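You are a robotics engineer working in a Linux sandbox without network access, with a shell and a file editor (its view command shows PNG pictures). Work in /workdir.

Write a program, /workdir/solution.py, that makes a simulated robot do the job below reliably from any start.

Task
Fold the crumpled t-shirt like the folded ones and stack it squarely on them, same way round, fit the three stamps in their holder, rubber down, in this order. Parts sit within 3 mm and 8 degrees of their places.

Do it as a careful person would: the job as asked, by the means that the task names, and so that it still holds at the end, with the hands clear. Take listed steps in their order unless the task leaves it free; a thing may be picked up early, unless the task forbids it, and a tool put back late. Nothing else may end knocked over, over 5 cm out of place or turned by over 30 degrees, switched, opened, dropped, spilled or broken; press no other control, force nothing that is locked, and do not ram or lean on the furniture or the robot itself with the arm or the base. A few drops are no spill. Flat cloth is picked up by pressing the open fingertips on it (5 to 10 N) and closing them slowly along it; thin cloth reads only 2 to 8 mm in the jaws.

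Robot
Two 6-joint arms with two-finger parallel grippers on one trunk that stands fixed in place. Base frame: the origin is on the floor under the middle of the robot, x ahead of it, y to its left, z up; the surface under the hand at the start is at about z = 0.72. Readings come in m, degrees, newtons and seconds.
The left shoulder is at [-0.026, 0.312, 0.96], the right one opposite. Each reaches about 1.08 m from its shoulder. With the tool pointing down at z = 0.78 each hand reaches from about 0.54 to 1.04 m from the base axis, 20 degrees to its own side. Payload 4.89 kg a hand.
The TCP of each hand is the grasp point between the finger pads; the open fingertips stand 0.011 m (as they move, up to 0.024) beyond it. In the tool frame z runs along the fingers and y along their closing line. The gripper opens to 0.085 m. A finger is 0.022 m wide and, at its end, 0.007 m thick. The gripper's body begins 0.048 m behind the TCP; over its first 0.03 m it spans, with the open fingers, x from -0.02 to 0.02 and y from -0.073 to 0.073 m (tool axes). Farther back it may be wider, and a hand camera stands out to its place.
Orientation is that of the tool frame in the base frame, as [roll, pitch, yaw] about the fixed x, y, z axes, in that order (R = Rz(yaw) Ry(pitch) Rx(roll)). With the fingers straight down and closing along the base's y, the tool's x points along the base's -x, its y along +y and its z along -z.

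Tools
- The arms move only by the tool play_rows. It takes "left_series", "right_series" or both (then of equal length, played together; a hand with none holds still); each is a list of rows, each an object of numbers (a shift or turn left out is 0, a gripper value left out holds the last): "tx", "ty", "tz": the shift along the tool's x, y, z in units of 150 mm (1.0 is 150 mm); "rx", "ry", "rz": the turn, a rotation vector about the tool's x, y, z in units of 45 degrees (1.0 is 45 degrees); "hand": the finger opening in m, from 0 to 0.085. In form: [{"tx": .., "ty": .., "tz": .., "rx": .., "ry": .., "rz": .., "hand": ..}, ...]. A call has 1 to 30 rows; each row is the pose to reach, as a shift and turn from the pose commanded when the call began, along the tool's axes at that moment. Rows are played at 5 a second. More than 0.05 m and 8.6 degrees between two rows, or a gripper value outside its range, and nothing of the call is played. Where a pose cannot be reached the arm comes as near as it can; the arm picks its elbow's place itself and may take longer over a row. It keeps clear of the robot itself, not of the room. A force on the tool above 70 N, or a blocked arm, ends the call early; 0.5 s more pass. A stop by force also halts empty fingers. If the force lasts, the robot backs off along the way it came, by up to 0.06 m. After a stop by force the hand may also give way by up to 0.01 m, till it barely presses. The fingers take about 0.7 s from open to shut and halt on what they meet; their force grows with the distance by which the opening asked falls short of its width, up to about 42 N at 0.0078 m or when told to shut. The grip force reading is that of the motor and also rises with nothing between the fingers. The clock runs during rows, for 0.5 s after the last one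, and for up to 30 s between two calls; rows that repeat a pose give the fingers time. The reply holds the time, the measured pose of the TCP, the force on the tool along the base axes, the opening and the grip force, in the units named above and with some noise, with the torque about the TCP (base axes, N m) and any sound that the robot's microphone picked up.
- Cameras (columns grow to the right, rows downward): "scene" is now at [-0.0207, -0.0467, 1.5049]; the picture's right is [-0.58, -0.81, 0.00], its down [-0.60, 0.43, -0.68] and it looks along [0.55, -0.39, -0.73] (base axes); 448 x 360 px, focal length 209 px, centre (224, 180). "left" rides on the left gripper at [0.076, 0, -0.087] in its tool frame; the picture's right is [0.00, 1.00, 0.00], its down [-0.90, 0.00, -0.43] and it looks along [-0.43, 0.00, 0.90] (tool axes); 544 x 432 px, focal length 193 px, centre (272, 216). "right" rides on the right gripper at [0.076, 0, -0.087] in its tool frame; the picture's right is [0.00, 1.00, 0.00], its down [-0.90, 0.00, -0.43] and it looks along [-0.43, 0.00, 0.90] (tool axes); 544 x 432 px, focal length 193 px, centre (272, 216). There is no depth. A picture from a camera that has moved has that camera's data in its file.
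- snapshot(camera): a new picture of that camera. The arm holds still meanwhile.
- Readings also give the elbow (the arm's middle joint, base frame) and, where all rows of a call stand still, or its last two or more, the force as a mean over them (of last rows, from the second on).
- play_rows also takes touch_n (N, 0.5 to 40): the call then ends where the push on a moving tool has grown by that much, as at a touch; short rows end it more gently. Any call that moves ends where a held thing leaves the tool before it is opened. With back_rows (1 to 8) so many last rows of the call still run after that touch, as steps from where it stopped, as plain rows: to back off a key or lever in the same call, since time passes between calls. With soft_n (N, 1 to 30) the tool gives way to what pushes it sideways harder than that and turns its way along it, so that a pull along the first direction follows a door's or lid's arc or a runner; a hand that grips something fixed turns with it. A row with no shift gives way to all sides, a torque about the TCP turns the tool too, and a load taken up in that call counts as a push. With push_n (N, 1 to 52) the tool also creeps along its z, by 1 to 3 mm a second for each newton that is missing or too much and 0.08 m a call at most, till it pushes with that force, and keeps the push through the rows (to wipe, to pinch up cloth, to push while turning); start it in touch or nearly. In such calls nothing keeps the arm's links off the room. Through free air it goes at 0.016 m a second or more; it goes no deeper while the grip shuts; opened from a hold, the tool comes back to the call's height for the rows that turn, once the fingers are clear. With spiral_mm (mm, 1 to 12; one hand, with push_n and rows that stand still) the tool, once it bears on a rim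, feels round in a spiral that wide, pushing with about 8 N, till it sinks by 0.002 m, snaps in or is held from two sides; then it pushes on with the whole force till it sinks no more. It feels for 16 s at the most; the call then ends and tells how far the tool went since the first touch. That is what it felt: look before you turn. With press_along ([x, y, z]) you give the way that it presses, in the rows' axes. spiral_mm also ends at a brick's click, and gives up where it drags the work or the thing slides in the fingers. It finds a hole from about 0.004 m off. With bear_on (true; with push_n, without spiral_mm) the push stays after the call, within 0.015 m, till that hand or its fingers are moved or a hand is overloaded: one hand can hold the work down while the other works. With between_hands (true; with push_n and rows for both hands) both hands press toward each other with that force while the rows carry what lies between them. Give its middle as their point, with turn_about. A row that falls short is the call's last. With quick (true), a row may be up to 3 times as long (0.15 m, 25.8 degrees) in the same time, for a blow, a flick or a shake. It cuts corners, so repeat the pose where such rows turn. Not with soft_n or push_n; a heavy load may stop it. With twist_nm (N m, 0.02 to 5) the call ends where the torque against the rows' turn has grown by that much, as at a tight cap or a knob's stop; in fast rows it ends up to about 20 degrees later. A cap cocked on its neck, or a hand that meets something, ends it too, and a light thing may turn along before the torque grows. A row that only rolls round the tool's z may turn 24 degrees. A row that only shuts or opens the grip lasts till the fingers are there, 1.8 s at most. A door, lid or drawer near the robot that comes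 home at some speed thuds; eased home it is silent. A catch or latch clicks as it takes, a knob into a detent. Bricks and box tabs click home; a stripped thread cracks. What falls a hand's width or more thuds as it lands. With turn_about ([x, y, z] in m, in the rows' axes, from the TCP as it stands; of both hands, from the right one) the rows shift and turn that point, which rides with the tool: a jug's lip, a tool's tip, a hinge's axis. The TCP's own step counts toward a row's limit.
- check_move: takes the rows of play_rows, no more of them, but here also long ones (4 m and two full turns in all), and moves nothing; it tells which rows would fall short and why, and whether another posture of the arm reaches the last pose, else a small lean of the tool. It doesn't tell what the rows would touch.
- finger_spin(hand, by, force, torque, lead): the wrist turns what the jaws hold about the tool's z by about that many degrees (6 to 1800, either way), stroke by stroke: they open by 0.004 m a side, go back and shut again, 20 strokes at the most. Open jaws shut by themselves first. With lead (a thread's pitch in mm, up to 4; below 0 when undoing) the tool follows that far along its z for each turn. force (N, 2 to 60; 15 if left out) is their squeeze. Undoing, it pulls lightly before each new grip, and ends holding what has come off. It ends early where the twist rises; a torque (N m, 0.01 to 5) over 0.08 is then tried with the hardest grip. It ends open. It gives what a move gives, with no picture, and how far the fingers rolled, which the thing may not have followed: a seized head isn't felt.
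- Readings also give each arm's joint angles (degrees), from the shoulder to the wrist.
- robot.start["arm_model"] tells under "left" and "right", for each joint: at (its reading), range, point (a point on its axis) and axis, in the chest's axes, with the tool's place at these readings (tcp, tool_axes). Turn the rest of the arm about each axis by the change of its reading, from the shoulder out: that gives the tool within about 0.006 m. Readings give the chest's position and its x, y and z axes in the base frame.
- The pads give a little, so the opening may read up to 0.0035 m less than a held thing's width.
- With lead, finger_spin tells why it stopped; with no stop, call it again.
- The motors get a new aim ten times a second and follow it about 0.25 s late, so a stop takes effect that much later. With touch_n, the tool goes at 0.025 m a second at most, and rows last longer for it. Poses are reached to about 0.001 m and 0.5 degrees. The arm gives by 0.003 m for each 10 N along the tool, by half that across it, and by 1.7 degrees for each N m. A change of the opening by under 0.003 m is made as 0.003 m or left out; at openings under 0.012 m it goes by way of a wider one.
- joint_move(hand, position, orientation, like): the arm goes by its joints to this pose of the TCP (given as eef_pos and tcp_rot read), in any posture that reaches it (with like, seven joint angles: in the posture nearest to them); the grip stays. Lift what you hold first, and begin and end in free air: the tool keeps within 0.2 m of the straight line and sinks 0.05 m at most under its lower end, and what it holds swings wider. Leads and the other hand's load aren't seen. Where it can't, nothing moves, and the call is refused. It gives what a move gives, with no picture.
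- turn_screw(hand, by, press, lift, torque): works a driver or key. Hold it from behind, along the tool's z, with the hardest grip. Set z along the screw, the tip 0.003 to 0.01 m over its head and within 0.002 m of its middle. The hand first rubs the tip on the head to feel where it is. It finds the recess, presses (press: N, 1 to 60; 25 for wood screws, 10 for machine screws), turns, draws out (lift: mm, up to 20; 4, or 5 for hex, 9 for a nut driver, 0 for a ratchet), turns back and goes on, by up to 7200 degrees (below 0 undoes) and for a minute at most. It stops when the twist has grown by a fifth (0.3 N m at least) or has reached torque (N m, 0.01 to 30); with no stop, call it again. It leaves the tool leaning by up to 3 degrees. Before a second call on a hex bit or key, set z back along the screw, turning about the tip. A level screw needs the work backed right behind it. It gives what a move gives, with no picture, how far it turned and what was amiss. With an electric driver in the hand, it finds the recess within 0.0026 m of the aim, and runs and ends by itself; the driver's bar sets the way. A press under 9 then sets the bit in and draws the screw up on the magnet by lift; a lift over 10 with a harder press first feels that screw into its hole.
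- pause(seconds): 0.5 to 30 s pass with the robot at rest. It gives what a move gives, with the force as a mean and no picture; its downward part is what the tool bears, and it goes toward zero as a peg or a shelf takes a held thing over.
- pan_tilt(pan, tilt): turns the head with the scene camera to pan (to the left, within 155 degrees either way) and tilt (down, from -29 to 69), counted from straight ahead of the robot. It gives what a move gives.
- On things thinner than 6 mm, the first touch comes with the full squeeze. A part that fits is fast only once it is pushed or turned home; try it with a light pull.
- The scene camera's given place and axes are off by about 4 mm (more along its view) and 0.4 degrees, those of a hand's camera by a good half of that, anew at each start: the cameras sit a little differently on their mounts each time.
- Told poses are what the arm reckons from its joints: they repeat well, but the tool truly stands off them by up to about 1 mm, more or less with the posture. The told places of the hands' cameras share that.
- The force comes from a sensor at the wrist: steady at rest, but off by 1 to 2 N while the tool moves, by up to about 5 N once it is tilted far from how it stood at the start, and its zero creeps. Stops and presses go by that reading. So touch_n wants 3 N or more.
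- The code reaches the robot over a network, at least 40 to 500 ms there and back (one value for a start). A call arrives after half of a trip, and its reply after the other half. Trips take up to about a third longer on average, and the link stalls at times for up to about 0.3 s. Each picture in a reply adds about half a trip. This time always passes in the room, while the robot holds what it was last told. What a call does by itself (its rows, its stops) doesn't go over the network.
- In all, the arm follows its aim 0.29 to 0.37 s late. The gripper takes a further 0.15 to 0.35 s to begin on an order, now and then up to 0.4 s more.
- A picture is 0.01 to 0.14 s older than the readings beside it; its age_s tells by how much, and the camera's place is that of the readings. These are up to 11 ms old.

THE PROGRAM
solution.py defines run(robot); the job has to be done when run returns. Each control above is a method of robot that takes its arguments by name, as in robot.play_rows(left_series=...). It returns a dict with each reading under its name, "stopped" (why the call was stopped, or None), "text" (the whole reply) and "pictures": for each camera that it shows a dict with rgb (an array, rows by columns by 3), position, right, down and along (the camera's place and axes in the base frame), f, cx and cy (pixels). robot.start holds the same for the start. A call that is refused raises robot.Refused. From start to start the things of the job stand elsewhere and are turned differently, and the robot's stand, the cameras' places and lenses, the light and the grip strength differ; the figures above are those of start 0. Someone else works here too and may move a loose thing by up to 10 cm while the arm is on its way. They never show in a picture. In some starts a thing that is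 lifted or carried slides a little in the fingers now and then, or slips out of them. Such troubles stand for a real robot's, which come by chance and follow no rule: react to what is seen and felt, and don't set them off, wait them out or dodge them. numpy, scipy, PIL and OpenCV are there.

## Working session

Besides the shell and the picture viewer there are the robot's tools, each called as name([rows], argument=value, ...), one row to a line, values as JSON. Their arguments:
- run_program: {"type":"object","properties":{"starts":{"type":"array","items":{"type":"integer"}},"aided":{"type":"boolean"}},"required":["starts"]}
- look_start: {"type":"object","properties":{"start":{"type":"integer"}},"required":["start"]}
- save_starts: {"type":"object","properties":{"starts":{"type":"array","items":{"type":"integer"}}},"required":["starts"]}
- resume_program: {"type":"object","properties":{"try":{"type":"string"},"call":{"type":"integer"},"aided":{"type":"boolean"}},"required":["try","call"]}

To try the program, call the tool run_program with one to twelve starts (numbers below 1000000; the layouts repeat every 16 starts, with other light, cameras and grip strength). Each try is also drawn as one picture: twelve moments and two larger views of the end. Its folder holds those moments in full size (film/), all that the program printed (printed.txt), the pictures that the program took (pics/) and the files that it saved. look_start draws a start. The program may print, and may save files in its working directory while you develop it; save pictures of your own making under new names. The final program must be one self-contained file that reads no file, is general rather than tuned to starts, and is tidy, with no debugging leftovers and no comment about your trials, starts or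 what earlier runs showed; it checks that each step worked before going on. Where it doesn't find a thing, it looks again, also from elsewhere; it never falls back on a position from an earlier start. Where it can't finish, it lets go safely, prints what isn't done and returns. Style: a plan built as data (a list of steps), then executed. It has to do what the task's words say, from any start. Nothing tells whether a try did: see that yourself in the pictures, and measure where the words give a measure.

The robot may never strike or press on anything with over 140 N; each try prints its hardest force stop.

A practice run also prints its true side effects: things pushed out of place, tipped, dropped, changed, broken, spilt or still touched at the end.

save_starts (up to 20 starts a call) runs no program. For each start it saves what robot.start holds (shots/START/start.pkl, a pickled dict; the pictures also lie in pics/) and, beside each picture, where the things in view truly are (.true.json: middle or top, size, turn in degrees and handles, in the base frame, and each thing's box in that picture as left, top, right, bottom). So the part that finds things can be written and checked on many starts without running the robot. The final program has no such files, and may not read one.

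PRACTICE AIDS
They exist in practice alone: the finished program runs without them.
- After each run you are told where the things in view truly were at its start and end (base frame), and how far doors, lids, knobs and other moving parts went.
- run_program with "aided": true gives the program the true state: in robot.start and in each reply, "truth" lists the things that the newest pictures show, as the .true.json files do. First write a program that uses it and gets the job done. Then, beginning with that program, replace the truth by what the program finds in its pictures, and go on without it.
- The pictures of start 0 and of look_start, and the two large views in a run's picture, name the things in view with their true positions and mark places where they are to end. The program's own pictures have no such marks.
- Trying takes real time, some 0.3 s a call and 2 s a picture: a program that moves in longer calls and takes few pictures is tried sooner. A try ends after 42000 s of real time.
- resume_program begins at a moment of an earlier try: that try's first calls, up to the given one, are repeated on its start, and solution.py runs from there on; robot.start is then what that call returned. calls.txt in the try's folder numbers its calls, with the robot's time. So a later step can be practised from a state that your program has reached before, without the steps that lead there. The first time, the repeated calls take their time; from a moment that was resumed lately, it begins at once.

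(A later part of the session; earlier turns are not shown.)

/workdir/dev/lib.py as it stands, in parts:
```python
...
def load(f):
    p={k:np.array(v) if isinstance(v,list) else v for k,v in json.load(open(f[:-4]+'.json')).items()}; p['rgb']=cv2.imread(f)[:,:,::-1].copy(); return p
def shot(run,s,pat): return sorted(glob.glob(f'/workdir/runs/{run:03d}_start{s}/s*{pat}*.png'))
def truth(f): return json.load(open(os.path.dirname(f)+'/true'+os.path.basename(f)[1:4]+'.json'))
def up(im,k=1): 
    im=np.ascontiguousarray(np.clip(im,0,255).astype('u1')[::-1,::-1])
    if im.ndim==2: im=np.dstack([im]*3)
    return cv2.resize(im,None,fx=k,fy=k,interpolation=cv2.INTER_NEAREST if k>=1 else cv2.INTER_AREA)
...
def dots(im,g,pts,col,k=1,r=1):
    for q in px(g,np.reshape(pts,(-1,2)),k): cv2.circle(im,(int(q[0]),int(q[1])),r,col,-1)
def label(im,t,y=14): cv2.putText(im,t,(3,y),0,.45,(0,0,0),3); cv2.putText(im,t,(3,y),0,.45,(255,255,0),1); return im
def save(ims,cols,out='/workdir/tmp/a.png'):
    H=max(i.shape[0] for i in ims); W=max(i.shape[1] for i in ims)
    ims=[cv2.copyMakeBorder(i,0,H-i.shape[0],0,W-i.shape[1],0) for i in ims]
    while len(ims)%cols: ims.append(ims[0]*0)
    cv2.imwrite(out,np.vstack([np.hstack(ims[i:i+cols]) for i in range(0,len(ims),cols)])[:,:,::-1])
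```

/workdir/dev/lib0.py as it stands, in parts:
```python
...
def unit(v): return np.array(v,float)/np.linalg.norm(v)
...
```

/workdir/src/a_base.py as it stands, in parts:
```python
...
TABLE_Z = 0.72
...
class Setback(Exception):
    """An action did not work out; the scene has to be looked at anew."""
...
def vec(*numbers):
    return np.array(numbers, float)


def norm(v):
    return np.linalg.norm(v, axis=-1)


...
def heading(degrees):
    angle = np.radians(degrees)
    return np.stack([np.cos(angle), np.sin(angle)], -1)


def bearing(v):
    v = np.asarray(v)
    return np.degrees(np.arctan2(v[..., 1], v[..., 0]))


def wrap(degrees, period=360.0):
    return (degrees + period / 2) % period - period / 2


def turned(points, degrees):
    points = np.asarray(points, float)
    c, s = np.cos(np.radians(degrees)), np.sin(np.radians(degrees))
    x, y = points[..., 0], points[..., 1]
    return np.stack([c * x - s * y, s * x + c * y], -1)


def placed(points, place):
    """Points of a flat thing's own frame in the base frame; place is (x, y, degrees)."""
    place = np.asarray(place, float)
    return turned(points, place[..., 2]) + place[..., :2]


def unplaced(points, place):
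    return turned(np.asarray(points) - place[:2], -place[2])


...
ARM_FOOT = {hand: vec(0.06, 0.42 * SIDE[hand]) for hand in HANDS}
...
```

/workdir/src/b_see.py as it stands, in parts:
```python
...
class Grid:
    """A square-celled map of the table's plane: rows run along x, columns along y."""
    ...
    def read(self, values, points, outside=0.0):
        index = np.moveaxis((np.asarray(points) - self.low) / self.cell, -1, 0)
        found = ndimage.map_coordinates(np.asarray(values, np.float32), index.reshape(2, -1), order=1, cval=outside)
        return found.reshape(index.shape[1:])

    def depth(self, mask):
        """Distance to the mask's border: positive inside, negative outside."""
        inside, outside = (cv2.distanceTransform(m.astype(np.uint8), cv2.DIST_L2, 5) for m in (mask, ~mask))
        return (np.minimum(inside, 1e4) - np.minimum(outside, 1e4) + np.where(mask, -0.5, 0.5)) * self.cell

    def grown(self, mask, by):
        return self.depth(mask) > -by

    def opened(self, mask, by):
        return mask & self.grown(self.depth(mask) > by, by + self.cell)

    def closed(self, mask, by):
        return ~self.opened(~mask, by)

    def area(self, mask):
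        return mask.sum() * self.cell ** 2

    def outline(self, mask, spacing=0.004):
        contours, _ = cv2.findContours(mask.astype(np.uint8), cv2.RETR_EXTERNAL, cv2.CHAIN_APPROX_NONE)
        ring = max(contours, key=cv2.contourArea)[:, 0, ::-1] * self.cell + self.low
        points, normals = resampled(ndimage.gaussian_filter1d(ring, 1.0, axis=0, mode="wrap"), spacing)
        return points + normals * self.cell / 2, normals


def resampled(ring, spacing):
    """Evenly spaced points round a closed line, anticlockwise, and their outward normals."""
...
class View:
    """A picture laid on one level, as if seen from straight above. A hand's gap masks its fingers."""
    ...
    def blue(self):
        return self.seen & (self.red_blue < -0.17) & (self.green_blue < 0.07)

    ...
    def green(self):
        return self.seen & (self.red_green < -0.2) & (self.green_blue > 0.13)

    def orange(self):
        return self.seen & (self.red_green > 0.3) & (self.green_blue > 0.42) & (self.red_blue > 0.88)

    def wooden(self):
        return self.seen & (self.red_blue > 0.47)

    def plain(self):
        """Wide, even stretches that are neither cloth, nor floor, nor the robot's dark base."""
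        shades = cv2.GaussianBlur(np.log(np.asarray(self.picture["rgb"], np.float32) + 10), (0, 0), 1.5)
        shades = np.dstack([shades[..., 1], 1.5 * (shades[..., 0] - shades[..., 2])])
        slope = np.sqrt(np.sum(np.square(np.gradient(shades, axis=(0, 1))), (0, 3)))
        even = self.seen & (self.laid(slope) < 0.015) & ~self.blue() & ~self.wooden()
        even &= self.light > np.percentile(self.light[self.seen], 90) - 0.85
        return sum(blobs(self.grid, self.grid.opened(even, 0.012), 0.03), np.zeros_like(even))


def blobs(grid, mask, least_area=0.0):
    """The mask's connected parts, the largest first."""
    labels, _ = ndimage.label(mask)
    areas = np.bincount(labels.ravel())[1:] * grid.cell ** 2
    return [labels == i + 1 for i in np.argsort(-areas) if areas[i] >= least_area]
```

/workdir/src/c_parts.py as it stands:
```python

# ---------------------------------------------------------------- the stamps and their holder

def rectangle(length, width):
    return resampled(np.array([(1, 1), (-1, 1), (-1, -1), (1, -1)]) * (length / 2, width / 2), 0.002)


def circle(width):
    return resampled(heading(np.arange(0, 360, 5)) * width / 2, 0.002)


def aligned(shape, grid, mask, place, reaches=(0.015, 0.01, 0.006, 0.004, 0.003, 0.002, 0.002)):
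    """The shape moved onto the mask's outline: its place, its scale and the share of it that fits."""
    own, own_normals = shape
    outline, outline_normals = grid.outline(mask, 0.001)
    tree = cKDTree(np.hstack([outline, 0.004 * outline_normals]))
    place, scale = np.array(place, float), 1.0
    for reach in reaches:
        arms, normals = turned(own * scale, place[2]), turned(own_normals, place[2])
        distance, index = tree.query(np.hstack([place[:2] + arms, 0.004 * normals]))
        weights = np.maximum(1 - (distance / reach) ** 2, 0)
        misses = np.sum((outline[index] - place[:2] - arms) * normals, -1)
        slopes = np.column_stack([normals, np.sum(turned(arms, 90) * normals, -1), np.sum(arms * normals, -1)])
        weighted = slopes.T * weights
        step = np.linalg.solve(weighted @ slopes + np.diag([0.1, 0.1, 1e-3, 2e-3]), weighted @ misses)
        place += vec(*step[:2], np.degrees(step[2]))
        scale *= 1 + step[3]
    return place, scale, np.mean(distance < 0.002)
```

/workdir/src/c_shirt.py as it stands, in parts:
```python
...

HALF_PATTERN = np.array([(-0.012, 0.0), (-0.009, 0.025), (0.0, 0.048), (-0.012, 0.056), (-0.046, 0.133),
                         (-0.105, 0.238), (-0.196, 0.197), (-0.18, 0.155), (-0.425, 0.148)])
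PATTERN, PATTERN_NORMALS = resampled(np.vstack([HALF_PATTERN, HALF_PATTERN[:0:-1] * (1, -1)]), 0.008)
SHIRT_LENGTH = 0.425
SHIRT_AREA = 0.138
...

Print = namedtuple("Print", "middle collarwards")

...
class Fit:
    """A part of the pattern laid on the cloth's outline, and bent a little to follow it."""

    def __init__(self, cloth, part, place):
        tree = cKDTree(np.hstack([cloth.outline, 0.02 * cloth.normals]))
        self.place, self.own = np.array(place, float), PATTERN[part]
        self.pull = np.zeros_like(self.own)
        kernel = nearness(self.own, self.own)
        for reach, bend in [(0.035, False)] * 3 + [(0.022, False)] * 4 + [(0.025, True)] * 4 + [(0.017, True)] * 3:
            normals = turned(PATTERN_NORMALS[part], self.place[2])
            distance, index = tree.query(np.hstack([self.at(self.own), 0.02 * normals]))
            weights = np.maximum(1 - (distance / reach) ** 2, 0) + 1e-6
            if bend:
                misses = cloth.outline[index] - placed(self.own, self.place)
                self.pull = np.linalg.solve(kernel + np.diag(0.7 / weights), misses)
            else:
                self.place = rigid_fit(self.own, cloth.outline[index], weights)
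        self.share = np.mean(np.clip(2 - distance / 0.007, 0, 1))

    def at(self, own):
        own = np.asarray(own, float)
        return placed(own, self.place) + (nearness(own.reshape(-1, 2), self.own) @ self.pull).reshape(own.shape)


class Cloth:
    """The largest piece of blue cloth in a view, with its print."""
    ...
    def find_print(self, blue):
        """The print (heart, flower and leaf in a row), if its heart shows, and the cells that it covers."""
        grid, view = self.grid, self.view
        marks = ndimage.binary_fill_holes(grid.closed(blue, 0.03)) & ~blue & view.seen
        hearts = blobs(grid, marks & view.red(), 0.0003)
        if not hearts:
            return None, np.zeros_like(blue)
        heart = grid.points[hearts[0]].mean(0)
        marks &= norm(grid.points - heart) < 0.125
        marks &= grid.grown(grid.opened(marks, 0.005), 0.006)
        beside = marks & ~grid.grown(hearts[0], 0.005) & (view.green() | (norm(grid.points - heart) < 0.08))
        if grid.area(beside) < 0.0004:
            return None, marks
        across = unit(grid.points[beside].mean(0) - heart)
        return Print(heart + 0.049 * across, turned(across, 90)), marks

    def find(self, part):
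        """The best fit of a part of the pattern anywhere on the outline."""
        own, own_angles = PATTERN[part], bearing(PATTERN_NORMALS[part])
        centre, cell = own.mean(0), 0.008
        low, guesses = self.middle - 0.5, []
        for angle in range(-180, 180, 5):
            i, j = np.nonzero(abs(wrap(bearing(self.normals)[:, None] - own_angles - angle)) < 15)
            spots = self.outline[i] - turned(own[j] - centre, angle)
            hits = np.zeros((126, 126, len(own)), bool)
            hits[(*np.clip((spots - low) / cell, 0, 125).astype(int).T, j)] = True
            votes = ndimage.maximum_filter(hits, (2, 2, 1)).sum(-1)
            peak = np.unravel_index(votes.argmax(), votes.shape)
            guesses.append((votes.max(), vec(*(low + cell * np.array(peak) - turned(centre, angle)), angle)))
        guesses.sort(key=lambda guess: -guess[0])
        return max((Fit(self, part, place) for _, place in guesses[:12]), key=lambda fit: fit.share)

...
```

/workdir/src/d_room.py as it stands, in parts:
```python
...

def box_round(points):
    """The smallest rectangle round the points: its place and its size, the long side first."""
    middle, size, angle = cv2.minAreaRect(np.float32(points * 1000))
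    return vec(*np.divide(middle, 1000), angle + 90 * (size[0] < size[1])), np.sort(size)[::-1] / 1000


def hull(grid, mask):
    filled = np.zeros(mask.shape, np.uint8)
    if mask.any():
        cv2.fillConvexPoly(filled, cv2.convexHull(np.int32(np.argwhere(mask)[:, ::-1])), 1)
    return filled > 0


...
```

View /workdir/tmp/a.png

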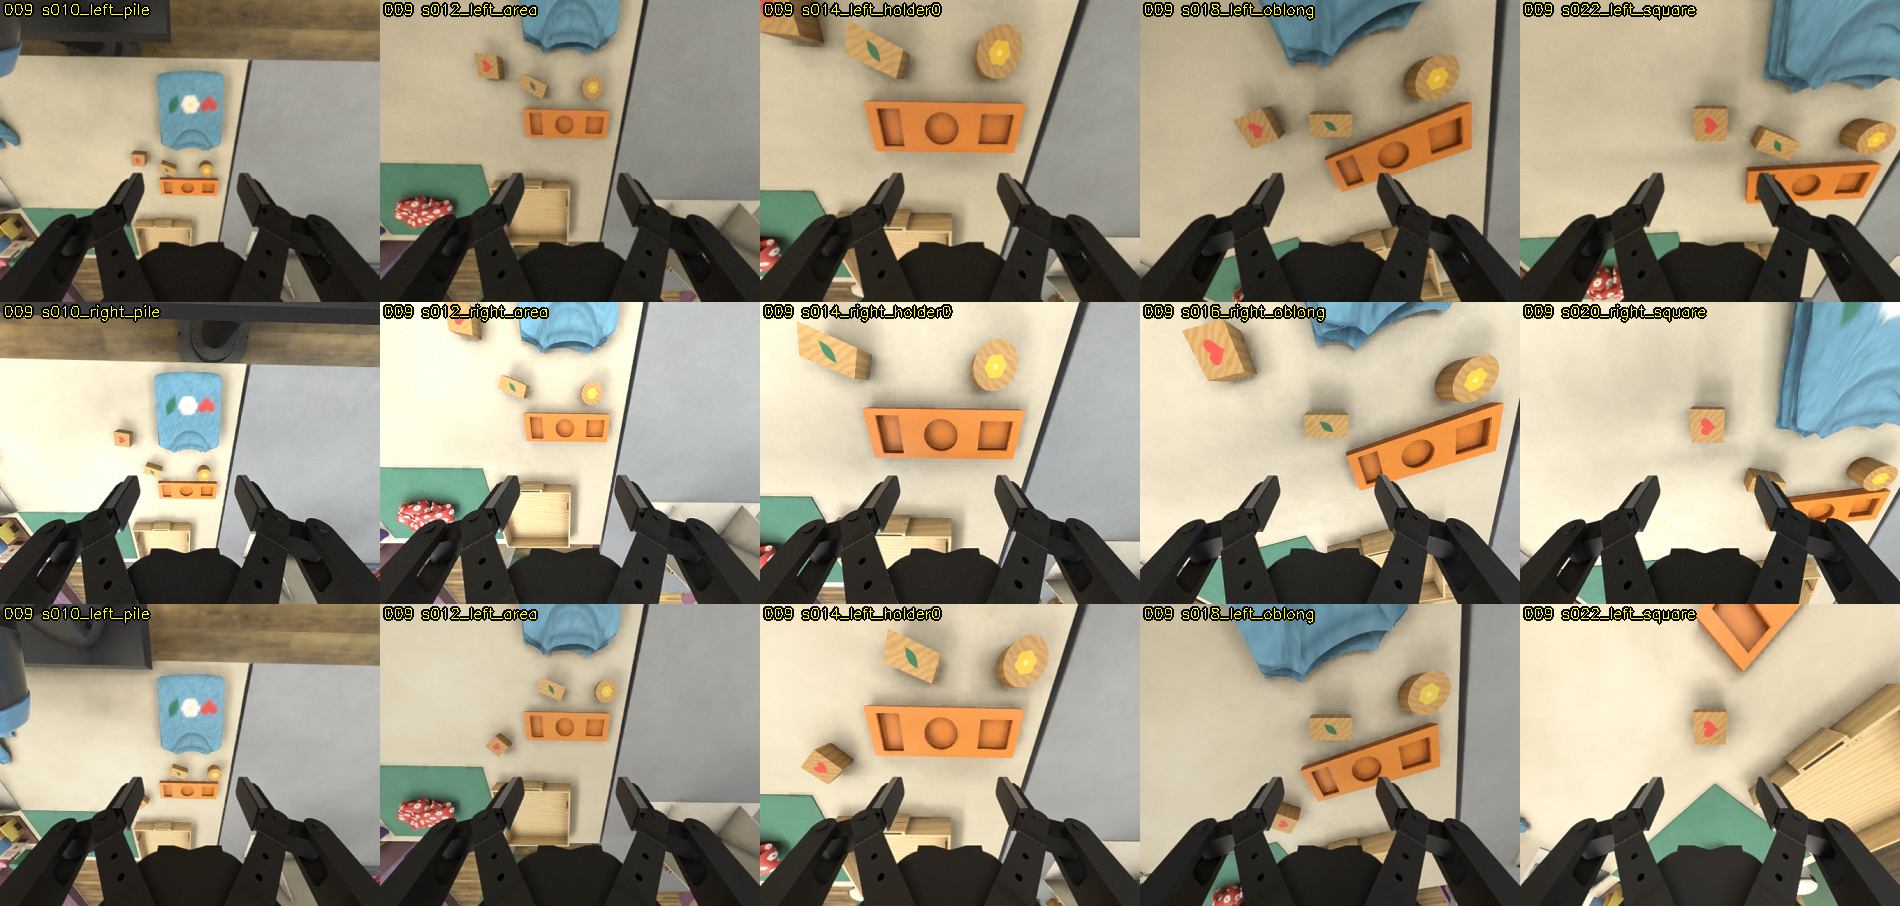

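```bash
cd /workdir; python - <<'E'
import re
s=open('src/b_see.py').read()
s=s.replace('''    def orange(self):''','''    def yellow(self):
        return self.seen & (self.green_blue - 1.5 * self.red_green > 0.3) & (self.red_green > -0.1)

    def orange(self):''')
s=s.replace('''    def area(self, mask):
        return mask.sum() * self.cell ** 2
''','''    def ring(self, mask, inner, outer):
        return abs(self.depth(mask) + (inner + outer) / 2) < (outer - inner) / 2

    def area(self, mask):
        return mask.sum() * self.cell ** 2
''')
s=s.replace("np.percentile(self.light[self.seen], 90) - 0.85","np.percentile(np.append(self.light[self.seen], 0), 90) - 0.85")
s+='''

def box_round(points):
    """The place of the smallest rectangle round the points, with its x along the short side."""
    middle, size, angle = cv2.minAreaRect(np.float32(points * 1000))
    return vec(*np.divide(middle, 1000), angle + 90 * (size[0] > size[1]))
'''
open('src/b_see.py','w').write(s)
s=open('src/c_parts.py').read()
i=s.index('def aligned')
head='''

# ---------------------------------------------------------------- the stamps and their holder
# The holder's own x runs across it. A stamp's own x lies the same way when it sits in its pocket.

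def rectangle(length, width):
    return resampled(np.array([(1, 1), (-1, 1), (-1, -1), (1, -1)]) * (length / 2, width / 2), 0.002)


def circle(width):
    return resampled(heading(np.arange(0, 360, 5)) * width / 2, 0.002)


Stamp = namedtuple("Stamp", "name mark shape widths symmetry pocket")
STAMPS = (Stamp("square", View.red, rectangle(0.044, 0.044), {0: 0.044, 90: 0.044}, 90, vec(0, 0.075)),
          Stamp("round", View.yellow, circle(0.048), dict.fromkeys(range(0, 180, 15), 0.048), 15, vec(0, -0.005)),
          Stamp("oblong", View.green, rectangle(0.056, 0.03), {0: 0.03, 90: 0.056}, 180, vec(0, -0.08)))
STAMP_HEIGHT = 0.032
HOLDER_SIZE = vec(0.0755, 0.2235)
RIM_Z, POCKET_Z = 0.732, 0.724


'''
tail='''

def holder_in(view, near):
    """The holder's place, either way round."""
    grid = view.grid
    pieces = blobs(grid, grid.opened(view.orange(), 0.002), 0.004)
    if pieces:
        mask = min(pieces, key=lambda piece: norm(grid.points[piece] - near).min())
        place, scale, share = aligned(rectangle(*HOLDER_SIZE), grid, mask, box_round(grid.points[mask]))
        if share > 0.45 and abs(scale - 1) < 0.05:
            return place
    raise Setback("the holder is not in view")


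def pockets_matched(view, place):
    """The holder's place, turned the way round in which the pockets' rims lie on edges in the picture."""
    shades = cv2.GaussianBlur(view.light, (0, 0), 2.0)
    edges = np.hypot(*np.gradient(shades))
    rims = np.vstack([stamp.shape[0] + 0.001 * stamp.shape[1] + stamp.pocket for stamp in STAMPS])
    return max((place, place + (0, 0, 180)), key=lambda way: np.sqrt(view.grid.read(edges, placed(rims, way))).mean())


def mark_in(view, stamp):
    """Where the stamp's mark shows on wood."""
    grid = view.grid
    for mark in blobs(grid, grid.opened(stamp.mark(view), 0.001), 0.00005)[:12]:
        if grid.area(mark) < 0.0012 and view.wooden()[grid.ring(mark, 0.002, 0.006)].mean() > 0.65:
            return grid.points[mark].mean(0)
    raise Setback(f"the {stamp.name} stamp is not in view")


def stamp_in(view, stamp):
    """The stamp's place, from the outline of its top."""
    grid, middle = view.grid, mark_in(view, stamp)
    distance, mark = norm(grid.points - middle), stamp.mark(view)
    wood = (distance < 0.019) & ~grid.grown(mark, 0.002) & view.wooden()
    top = view.seen & (view.red_blue > np.median(view.red_blue[wood]) - 0.22)
    top &= view.red_green < np.median(view.red_green[wood]) + 0.13
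    top = ndimage.binary_fill_holes(top | grid.grown(mark & (distance < 0.018), 0.001) | (distance < 0.01))
    top = min(blobs(grid, grid.opened(top & (distance < 0.042), 0.003)), key=lambda piece: distance[piece].min())
    fits = [aligned(stamp.shape, grid, top, (*middle, angle)) for angle in range(0, stamp.symmetry, 30)]
    place, scale, share = max(fits, key=lambda fit: fit[2])
    if share < 0.5 or abs(scale - 1) > 0.12:
        raise Setback(f"the {stamp.name} stamp's outline is unclear")
    return place
'''
open('src/c_parts.py','w').write(head+s[i:]+tail)
s=open('src/d_room.py').read()
s=s[:s.index('def box_round')]+s[s.index('def hull'):]
open('src/d_room.py','w').write(s)
E
cat > tmp/v2.py <<'E'
exec(open('/workdir/dev/lib.py').read())
ims=[]
for s in (0,1,3,4,5,8,9,10,11,13,14):
    T=truth(shot(9,s,'square')[0]); t=T['folded blue t-shirt']; c=placed(vec(.27,0),vec(*t['centre'][:2],t['yaw']+90)); out=f'{s} '
    for f in shot(9,s,'holder'):
        v=View(load(f),Grid(c-.16,c+.16,.0007),RIM_Z,.085)
        try: pl=pockets_matched(v,holder_in(v,c)); out+=' H%s %.0f'%(pl[:2],wrap(pl[2]-t['yaw']-90))
        except Setback as e: out+=str(e)
    va=View(load(shot(9,s,'area')[0]),Grid(c-.35,c+.35,.0012),.752,.085)
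    for st in STAMPS:
        t=T[st.name+' stamp']; c=vec(*t['centre'][:2]); v=View(load(shot(9,s,st.name)[0]),Grid(c-.06,c+.06,.0005),.752,.085); im=up(v.rgb,.7)
        try: out+=' |%.0f'%(1000*norm(mark_in(va,st)-c))
        except Setback as e: out+=' |--'
        try:
            pl=stamp_in(v,st); out+=' %s %.1f'%(np.round(1000*(pl[:2]-c),1),wrap(pl[2]-t['yaw']-90,st.symmetry)); dots(im,v.grid,placed(st.shape[0],pl),(0,0,255),.7,0)
        except Setback as e: out+=str(e)
        ims.append(im)
    print(out)
save(ims,11)
E
time python tmp/v2.py
```

```text
0  H[ 0.6563 -0.1548] -1 |8 [-1.2 -4. ] -0.4 |5 [-2.7 -1.7] -6.1 |6 [-1.  -4.3] 0.3
1  H[0.6069 0.601 ] -1 H[0.604  0.5996] -1 |2 [0.  0.4] -0.0 |2 [-0.6  0.5] 7.2 |-- [1.3 1.2] -1.5
3  H[ 0.6556 -0.1467] -1 |2 [2.1 0.7] 0.0 |2 [ 1.8 -0.7] -5.1 |-- [ 2.7 -0. ] -0.6
4  H[ 0.6563 -0.0988] -6 |3 [-1.2  1.3] -0.6 |2 [ 0.3 -0.2] -1.0 |2 [0.8 0.6] -0.2
5  H[ 0.6542 -0.15  ] -1 |2 [-1.2 -0.4] 0.0 |2 [-0.7 -0.2] 6.2 |2 [ 0. -1.] 1.2
8  H[0.6543 0.5541] -3 H[0.6559 0.5482] -3 |8 [-0.4  4.5] -0.4 |4 [-2.7 -0.8] 6.2 |-- [-2.2  4.1] -1.1
9  H[0.6035 0.7017] -1 H[0.6059 0.7013] -1 |3 [-1.2  4.8] 0.3 |2 [-1.1 -1.7] -6.9 |-- [-1.9  0.2] 0.6
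10  H[0.5563 0.6509] -1 H[0.5533 0.6499] -1 |2 [-1.   1.4] 0.6 |1 [0.1 0.4] 2.0 |2 [1.2 0.9] -0.2
11  H[0.6576 0.5505] 0 H[0.6525 0.5503] -0 |3 [0.8 0.3] 0.3 |2 [ 0.2 -0.3] -7.1 |2 [ 0.9 -1.3] 2.3
13  H[0.6053 0.7025] -1 H[0.6057 0.6978] -1 |1 [-2.   1.2] -0.5 |3 [3.  2.7] 4.9 |2 [-2.2  0.6] -1.0
14  H[0.603  0.5985] -4 H[0.6073 0.6   ] -4 |5 [-4.1 -0. ] -0.0 |5 [-1.   1.2] -2.0 |4 [-0.2  2.3] 0.1
real	0m2.794s
user	0m2.624s
sys	0m0.256s
```

```bash
cd /workdir; cat > tmp/v3.py <<'E'
exec(open('/workdir/dev/lib.py').read())
for s in (0,1,3,4,5,8,9,10,11,13,14):
    T=truth(shot(9,s,'square')[0]); out=f'{s}'
    for tag in ('area','pile'):
      for st in STAMPS:
        c=vec(*T[st.name+' stamp']['centre'][:2]); v=View(load(shot(9,s,tag)[0]),Grid(c-.03,c+.03,.0012),.752,.085); g=v.grid
        b=blobs(g,g.opened(st.mark(v),.001))
        out+=' | %3.0f %.2f'%(g.area(b[0])*1e6,v.wooden()[g.ring(b[0],.002,.006)].mean())+' %.2f'%v.wooden()[g.ring(b[0],.004,.008)].mean() if b else ' | --- ---- ----'
    print(out)
E
python tmp/v3.py
```

```text
0 | 253 1.00 1.00 | 477 1.00 1.00 |  69 0.76 1.00 | 259 1.00 1.00 | 589 1.00 1.00 | --- ---- ----
1 | 255 1.00 1.00 | 438 1.00 1.00 |  37 0.93 1.00 | --- ---- ---- | 537 1.00 1.00 | --- ---- ----
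3 | 255 1.00 1.00 | 415 1.00 1.00 |  42 0.93 1.00 | --- ---- ---- | 505 1.00 1.00 | --- ---- ----
4 | 232 1.00 1.00 | 456 1.00 1.00 |  68 1.00 1.00 | 210 1.00 1.00 | 592 1.00 1.00 | --- ---- ----
5 | 281 1.00 1.00 | 482 1.00 1.00 |  75 0.99 1.00 | --- ---- ---- | 523 1.00 1.00 | --- ---- ----
8 | 207 1.00 1.00 | 451 1.00 1.00 |  48 1.00 1.00 | --- ---- ---- | 567 1.00 1.00 | --- ---- ----
9 | 278 1.00 1.00 | 431 1.00 1.00 |  50 0.95 1.00 | 233 1.00 1.00 | 505 1.00 1.00 | --- ---- ----
10 | 272 1.00 1.00 | 403 1.00 1.00 |  59 0.92 1.00 | --- ---- ---- | 467 1.00 1.00 | --- ---- ----
11 | 300 1.00 1.00 | 376 1.00 1.00 |  65 0.98 1.00 | --- ---- ---- | 409 1.00 1.00 | --- ---- ----
13 | 281 1.00 1.00 | 442 1.00 1.00 |  79 1.00 1.00 | --- ---- ---- | 518 1.00 1.00 | --- ---- ----
14 | 289 1.00 1.00 | 445 1.00 1.00 |  62 0.94 1.00 | --- ---- ---- | 557 1.00 1.00 | --- ---- ----
```

```bash
cd /workdir; python - <<'E'
s=open('src/b_see.py').read()
s=s.replace("(self.red_green < -0.2) & (self.green_blue > 0.13)","(self.red_green < -0.08) & (self.green_blue > 0.16)").replace("(self.red_green > -0.1)","(self.red_green > -0.05)")
open('src/b_see.py','w').write(s)
s=open('src/c_parts.py').read()
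s=s.replace("grid.ring(mark, 0.002, 0.006)].mean() > 0.65","grid.ring(mark, 0.003, 0.007)].mean() > 0.75").replace("0.00005)[:12]","0.00004)[:20]")
open('src/c_parts.py','w').write(s)
s=open('src/c_shirt.py').read()
a=s.index('HALF_PATTERN ='); b=s.index('Print = namedtuple')
s=s[:a]+'''SHIRT_LENGTH, SHIRT_AREA = 0.425, 0.138
PACKET_LENGTH, PACKET_WIDTH = 0.215, 0.184
PRINT_X = -0.134
NECKLINE = [(-0.012, 0.0), (-0.009, 0.025), (0.0, 0.048), (-0.012, 0.056)]
OPEN_SIDE = NECKLINE + [(-0.046, 0.133), (-0.105, 0.238), (-0.196, 0.197), (-0.18, 0.155), (-SHIRT_LENGTH, 0.148)]
FOLDED_SIDE = NECKLINE + [(-0.028, PACKET_WIDTH / 2), (-SHIRT_LENGTH, 0.085)]
PACKET_SIDE = FOLDED_SIDE[:-1] + [(-PACKET_LENGTH, 0.088)]


def pattern(left, right, keep=lambda x, y: x < 1):
    """Points and normals of the outline with these two sides, or of the part of it that is kept."""
    points, normals = resampled(np.vstack([left, np.multiply(right[:0:-1], (1, -1))]), 0.008)
    return points[keep(*points.T)], normals[keep(*points.T)]


FLAT = pattern(OPEN_SIDE, OPEN_SIDE)
HEM = pattern(OPEN_SIDE, OPEN_SIDE, lambda x, y: x < -0.32)
SHOULDERS = pattern(OPEN_SIDE, OPEN_SIDE, lambda x, y: (x > -0.07) & (abs(y) < 0.16))
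BODY = pattern(OPEN_SIDE, OPEN_SIDE, lambda x, y: (x < -0.22) | (x > -0.07) & (abs(y) < 0.115))
SPINE = pattern(OPEN_SIDE, OPEN_SIDE, lambda x, y: abs(y) < 0.075)
STRIP = pattern(FOLDED_SIDE, FOLDED_SIDE)
PACKET = pattern(PACKET_SIDE, PACKET_SIDE)

'''+s[b:]
s=s.replace('''    """A part of the pattern laid on the cloth's outline, and bent a little to follow it."""

    def __init__(self, cloth, part, place):''','''    """A pattern laid on the cloth's outline, and bent a little to follow it."""

    def __init__(self, cloth, shape, place):''').replace("np.array(place, float), PATTERN[part]","np.array(place, float), shape[0]").replace("turned(PATTERN_NORMALS[part], self.place[2])","turned(shape[1], self.place[2])")
s=s.replace('''    def find(self, part):
        """The best fit of a part of the pattern anywhere on the outline."""
        own, own_angles = PATTERN[part], bearing(PATTERN_NORMALS[part])''','''    def find(self, shape):
        """The best fit of a pattern anywhere on the outline."""
        own, own_angles = shape[0], bearing(shape[1])''').replace("Fit(self, part, place) for","Fit(self, shape, place) for")
s=s.replace("marks = ndimage.binary_fill_holes(grid.closed(blue, 0.03)) & ~blue & view.seen","marks = ndimage.binary_fill_holes(grid.closed(blue, 0.06)) & ~blue & view.seen")
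open('src/c_shirt.py','w').write(s)
E
cat > tmp/v4.py <<'E'
exec(open('/workdir/dev/lib.py').read())
ims=[]
for s in (0,1,3,4,5,8,9,10,11,13,14):
    f=shot(9,s,'pile')[0]; t=truth(f)['folded blue t-shirt']; c=vec(*t['centre'][:2]); T=vec(*c,t['yaw']+90)
    v=View(load(f),Grid(c-.17,c+.17,.0015),.758,.085); cl=Cloth(v); im=up(v.rgb); pr=cl.print
    ft=Fit(cl,PACKET,(*(pr.middle-PRINT_X*pr.collarwards),bearing(pr.collarwards)))
    dots(im,v.grid,placed(PACKET[0],ft.place),(0,0,0)); ims.append(im)
    print(s,'print',unplaced(pr.middle,T),'%.1f'%wrap(bearing(pr.collarwards)-T[2]),'fit',unplaced(ft.place[:2],T),'%.1f %.2f area %.4f'%(wrap(ft.place[2]-T[2]),ft.share,cl.area))
for f in [f for s in (1,2,9,12,13,14) for f in shot(7,s,'half')+shot(7,s,'_pile')]+[shot(7,s,'heap')[0] for s in (1,2,9)]:
    p=load(f); o=p['own'][:,:2]; c=(o.min(0)+o.max(0))/2
    v=View(p,Grid(c-.17,c+.17,.0015),.79 if 'pile' in f else .74,.085); cl=Cloth(v); im=up(v.rgb); ft=cl.find(PACKET); dots(im,v.grid,placed(PACKET[0],ft.place),(0,0,0)); ims.append(label(im,'%.2f %.4f %s'%(ft.share,cl.area,cl.print is not None)))
save(ims,8)
E
python tmp/v4.py; python tmp/v3.py | cut -c1-52
```

```text
0 print [-0.0322 -0.0066] -0.2 fit [ 0.1081 -0.0043] 0.5 1.00 area 0.0359
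1 print [-0.0306 -0.0006] -0.3 fit [0.1085 0.002 ] 0.5 1.00 area 0.0345
3 print [-0.0319  0.0013] -0.2 fit [0.1074 0.0043] 0.6 1.00 area 0.0347
4 print [-0.0309 -0.0005] -1.1 fit [ 0.1084 -0.0003] -0.8 1.00 area 0.0346
5 print [-0.0334 -0.0017] -0.4 fit [0.106  0.0007] 0.2 0.96 area 0.0360
8 print [-0.032   0.0026] -1.3 fit [0.1067 0.0033] -0.6 1.00 area 0.0340
9 print [-0.0353 -0.0001] -0.9 fit [0.1042 0.0021] 0.1 0.94 area 0.0353
10 print [-0.0322 -0.0012] -0.4 fit [0.1068 0.0029] 1.0 1.00 area 0.0347
11 print [-0.0303 -0.0014] -0.4 fit [0.1095 0.0016] 0.8 1.00 area 0.0351
13 print [-0.0331  0.0008] -0.5 fit [0.1063 0.0021] 0.1 0.97 area 0.0360
14 print [-0.0374 -0.0036] -2.4 fit [ 0.1033 -0.0021] 0.1 0.92 area 0.0369
0 | 253 1.00 1.00 | 477 1.00 1.00 | 105 0.94 1.00 | 
1 | 255 1.00 1.00 | 438 1.00 1.00 |  69 1.00 1.00 | 
3 | 255 1.00 1.00 | 415 1.00 1.00 |  69 1.00 1.00 | 
4 | 232 1.00 1.00 | 456 1.00 1.00 |  95 1.00 1.00 | 
5 | 281 1.00 1.00 | 482 1.00 1.00 | 101 1.00 1.00 | 
8 | 207 1.00 1.00 | 451 1.00 1.00 |  72 1.00 1.00 | 
9 | 278 1.00 1.00 | 431 1.00 1.00 |  78 1.00 1.00 | 
10 | 272 1.00 1.00 | 403 1.00 1.00 |  88 1.00 1.00 |
11 | 300 1.00 1.00 | 376 1.00 1.00 |  92 1.00 1.00 |
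13 | 281 1.00 1.00 | 442 1.00 1.00 | 105 1.00 1.00 |
14 | 289 1.00 1.00 | 445 1.00 1.00 |  96 1.00 1.00 |
```

View /workdir/tmp/a.png

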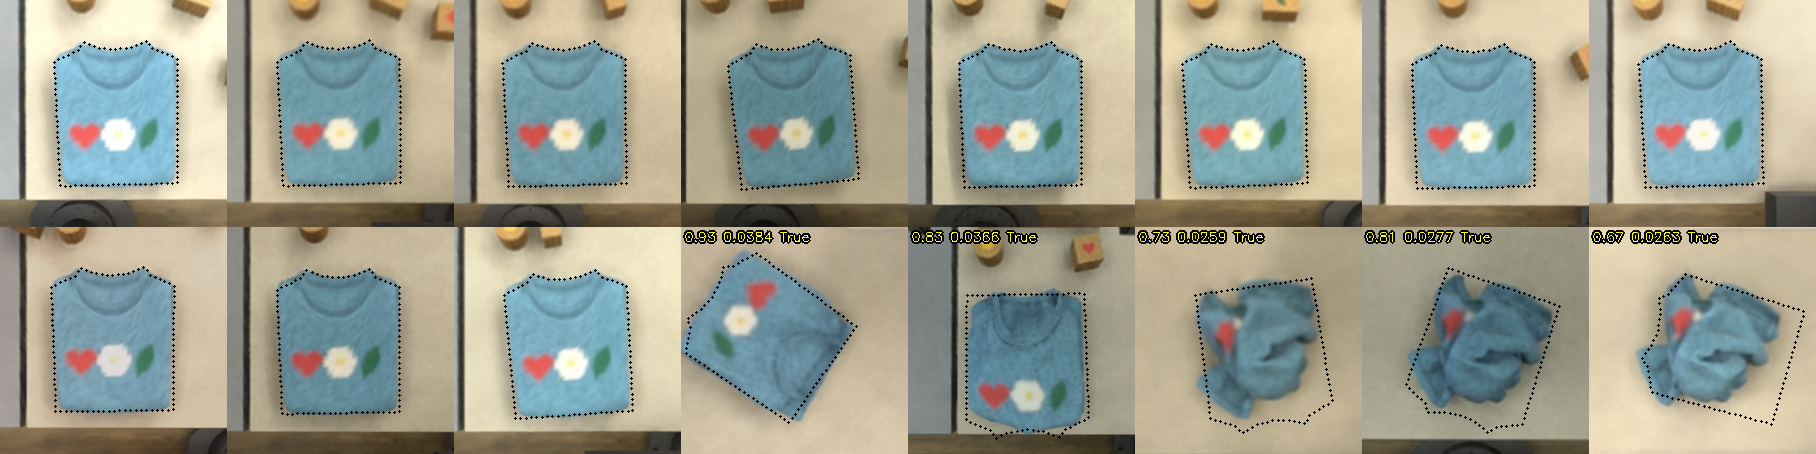

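```bash
cd /workdir; sed -i 's/^PRINT_X = -0.134/PRINT_X = -0.144/' src/c_shirt.py
cat > src/d_room.py <<'E'


# ---------------------------------------------------------------- the room

ROOM_GRID = Grid((0.1, -1.3), (1.3, 1.3), 0.008)
TALL_Z = 1.0
PILE_Z = 0.762


def hull(mask):
    filled = np.zeros(mask.shape, np.uint8)
    if mask.any():
        cv2.fillConvexPoly(filled, cv2.convexHull(np.int32(np.argwhere(mask)[:, ::-1])), 1)
    return filled > 0


class Room:
    """Where the tables are clear, where tall things stand and where shirts and the holder may lie."""

    def __init__(self, views):
        self.grid = grid = ROOM_GRID
        plain, seen = [view.plain() for view in views], sum(view.seen for view in views)

        def agreed(colour):
            return sum(colour(view) for view in views) >= np.maximum(1, 0.55 * seen)

        self.table = grid.opened(grid.grown(sum(plain) >= np.clip(seen, 1, 2), 0.021), 0.04)
        self.shirts = self.on_table(grid.closed(agreed(View.blue), 0.02), 0.01)
        self.holders = self.on_table(grid.closed(agreed(View.orange), 0.01), 0.004)
        shirts = sum(self.shirts, np.zeros_like(self.table))
        bare = [mask & self.table | view.blue() & grid.grown(shirts, 0.05) for view, mask in zip(views, plain)]
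        self.tall_distance = -grid.depth(self.tall(views, bare) & ~grid.grown(shirts, 0.05))
        self.litter = agreed(View.wooden) & ~grid.grown(shirts, 0.01)
        self.clear_depth = None

    def on_table(self, mask, least_area):
        pieces = [ndimage.binary_fill_holes(piece) for piece in blobs(self.grid, mask, least_area)]
        return [piece for piece in pieces if self.table[self.grid.ring(piece, 0.03, 0.12)].mean() > 0.15]

    def tall(self, views, bare):
        """Places behind clear table over which no camera sees through to bare table."""
        grid, solid = self.grid, np.zeros_like(self.table)
        for z in (0.86, 0.94):
            through = np.zeros_like(solid)
            for view, mask in zip(views, bare):
                eye = vec(*view.picture["position"])
                behind = eye[:2] + (grid.points - eye[:2]) * (eye[2] - TABLE_Z) / (eye[2] - z)
                through |= grid.read(grid.grown(mask, 0.015), behind) > 0.5
            solid |= ~through
        nearer = [grid.points - unit(grid.points) * step for step in np.arange(0.05, 0.4, 0.05)]
        return grid.opened(solid & ~self.table & (grid.read(self.table, nearer).max(0) > 0.5), 0.012)

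    def settle(self, pile, heap):
        """Counts the table under the crumpled shirt as clear, but not that round the pile and small things."""
        grid = self.grid
        under_heap = grid.grown(heap, 0.07) & hull(self.table & grid.grown(heap, 0.2))
        self.clear_depth = grid.depth((self.table | under_heap) & ~grid.grown(pile | self.litter, 0.015))

    def middle(self, piece):
        return self.grid.points[piece].mean(0)

    def clearance(self, points):
        return self.grid.read(self.clear_depth, points, -1.0)

    def places(self, footprint, count):
        """Places at which a flat shape lies on clear table, and its margin at each."""
        spots = self.grid.points[::2, ::2][self.clear_depth[::2, ::2] > 0.08]
        spots = spots[np.max([norm(spots - foot) for foot in ARM_FOOT.values()], 0) < 1.0]
        angles = np.arange(-180, 180, 10.0)
        origins = spots[:, None] - turned((footprint.min(0) + footprint.max(0)) / 2, angles)
        places = np.dstack([origins, np.broadcast_to(angles, origins.shape[:2])]).reshape(-1, 3)
        margins = self.clearance(placed(footprint, places[:, None])).min(-1)
        scatter = np.random.default_rng(0).uniform(0, 0.03, len(places))
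        best = np.argsort(-np.minimum(margins, 0.03) - scatter)[:count]
        return places[best], margins[best]
E
cat > tmp/v5.py <<'E'
exec(open('/workdir/dev/lib.py').read())
ims=[]
for s in (0,1,3,4,5,6,8,9,10,11,13,14):
    fs=shot(9,s,'sv'); ps=[load(f) for f in fs]; t=time.time()
    views=[View(p,ROOM_GRID,TABLE_Z,None if 'scene' in f else .085) for p,f in zip(ps,fs)]
    r=Room(views); g=r.grid
    T=json.load(open(glob.glob(f'/workdir/shots/{s}/pics/000_*.true.json')[0])); H={0:(.462,-.886),1:(.362,-.058),3:(.429,-.774),4:(.363,-.822),5:(.376,-.895),6:(.852,-.318),8:(.392,-.117),9:(.364,-.062),10:(.344,-.027),11:(.424,-.176),13:(.355,-.019),14:(.41,-.075)}[s]
    o=sorted(r.shirts,key=lambda b:norm(r.middle(b)-H)); r.settle(o[1],o[0])
    print(s,'%.1fs'%(time.time()-t),[(r.middle(b).round(2).tolist(),round(g.area(b),3)) for b in r.shirts],[(r.middle(b).round(2).tolist(),round(g.area(b),3)) for b in r.holders])
    S=np.array([np.where(v.seen[...,None],v.rgb,np.nan) for v in views]); im=np.nan_to_num(np.nanmedian(S,0))
    im[abs(r.clear_depth)<.005]=(0,255,0); m=r.tall_distance<0; im[m]=im[m]*.5+(128,0,0)
    ims.append(label(up(im,1.9),str(s)))
save(ims,3)
E
python tmp/v5.py 2>&1 | grep -v -i warn
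```

```text
  S=np.array([np.where(v.seen[...,None],v.rgb,np.nan) for v in views]); im=np.nan_to_num(np.nanmedian(S,0))
0 0.2s [([0.38, -0.15], np.float64(0.038)), ([0.47, -0.89], np.float64(0.026))] [([0.66, -0.15], np.float64(0.016))]
1 0.1s [([0.36, -0.05], np.float64(0.025)), ([0.38, 0.6], np.float64(0.022))] [([0.61, 0.61], np.float64(0.016))]
3 0.1s [([0.39, -0.15], np.float64(0.033)), ([0.43, -0.77], np.float64(0.026))] [([0.66, -0.14], np.float64(0.017))]
4 0.1s [([0.39, -0.13], np.float64(0.035)), ([0.37, -0.83], np.float64(0.029))] [([0.66, -0.1], np.float64(0.016))]
5 0.1s [([0.39, -0.15], np.float64(0.036)), ([0.38, -0.9], np.float64(0.026))] [([0.66, -0.15], np.float64(0.016))]
6 0.1s [([0.35, 0.2], np.float64(0.035)), ([0.86, -0.32], np.float64(0.025))] [([0.54, 0.39], np.float64(0.014))]
8 0.1s [([0.39, 0.56], np.float64(0.033)), ([0.4, -0.1], np.float64(0.025))] [([0.66, 0.56], np.float64(0.017))]
9 0.1s [([0.34, 0.71], np.float64(0.031)), ([0.37, -0.06], np.float64(0.026))] [([0.6, 0.7], np.float64(0.016))]
10 0.1s [([0.35, -0.02], np.float64(0.026)), ([0.33, 0.66], np.float64(0.018))] [([0.56, 0.65], np.float64(0.014))]
11 0.1s [([0.4, 0.55], np.float64(0.029)), ([0.43, -0.17], np.float64(0.024))] [([0.66, 0.56], np.float64(0.015))]
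13 0.1s [([0.35, 0.71], np.float64(0.031)), ([0.36, -0.01], np.float64(0.026))] [([0.61, 0.71], np.float64(0.018))]
14 0.1s [([0.41, -0.07], np.float64(0.025)), ([0.37, 0.57], np.float64(0.023))] [([0.61, 0.6], np.float64(0.015))]
```

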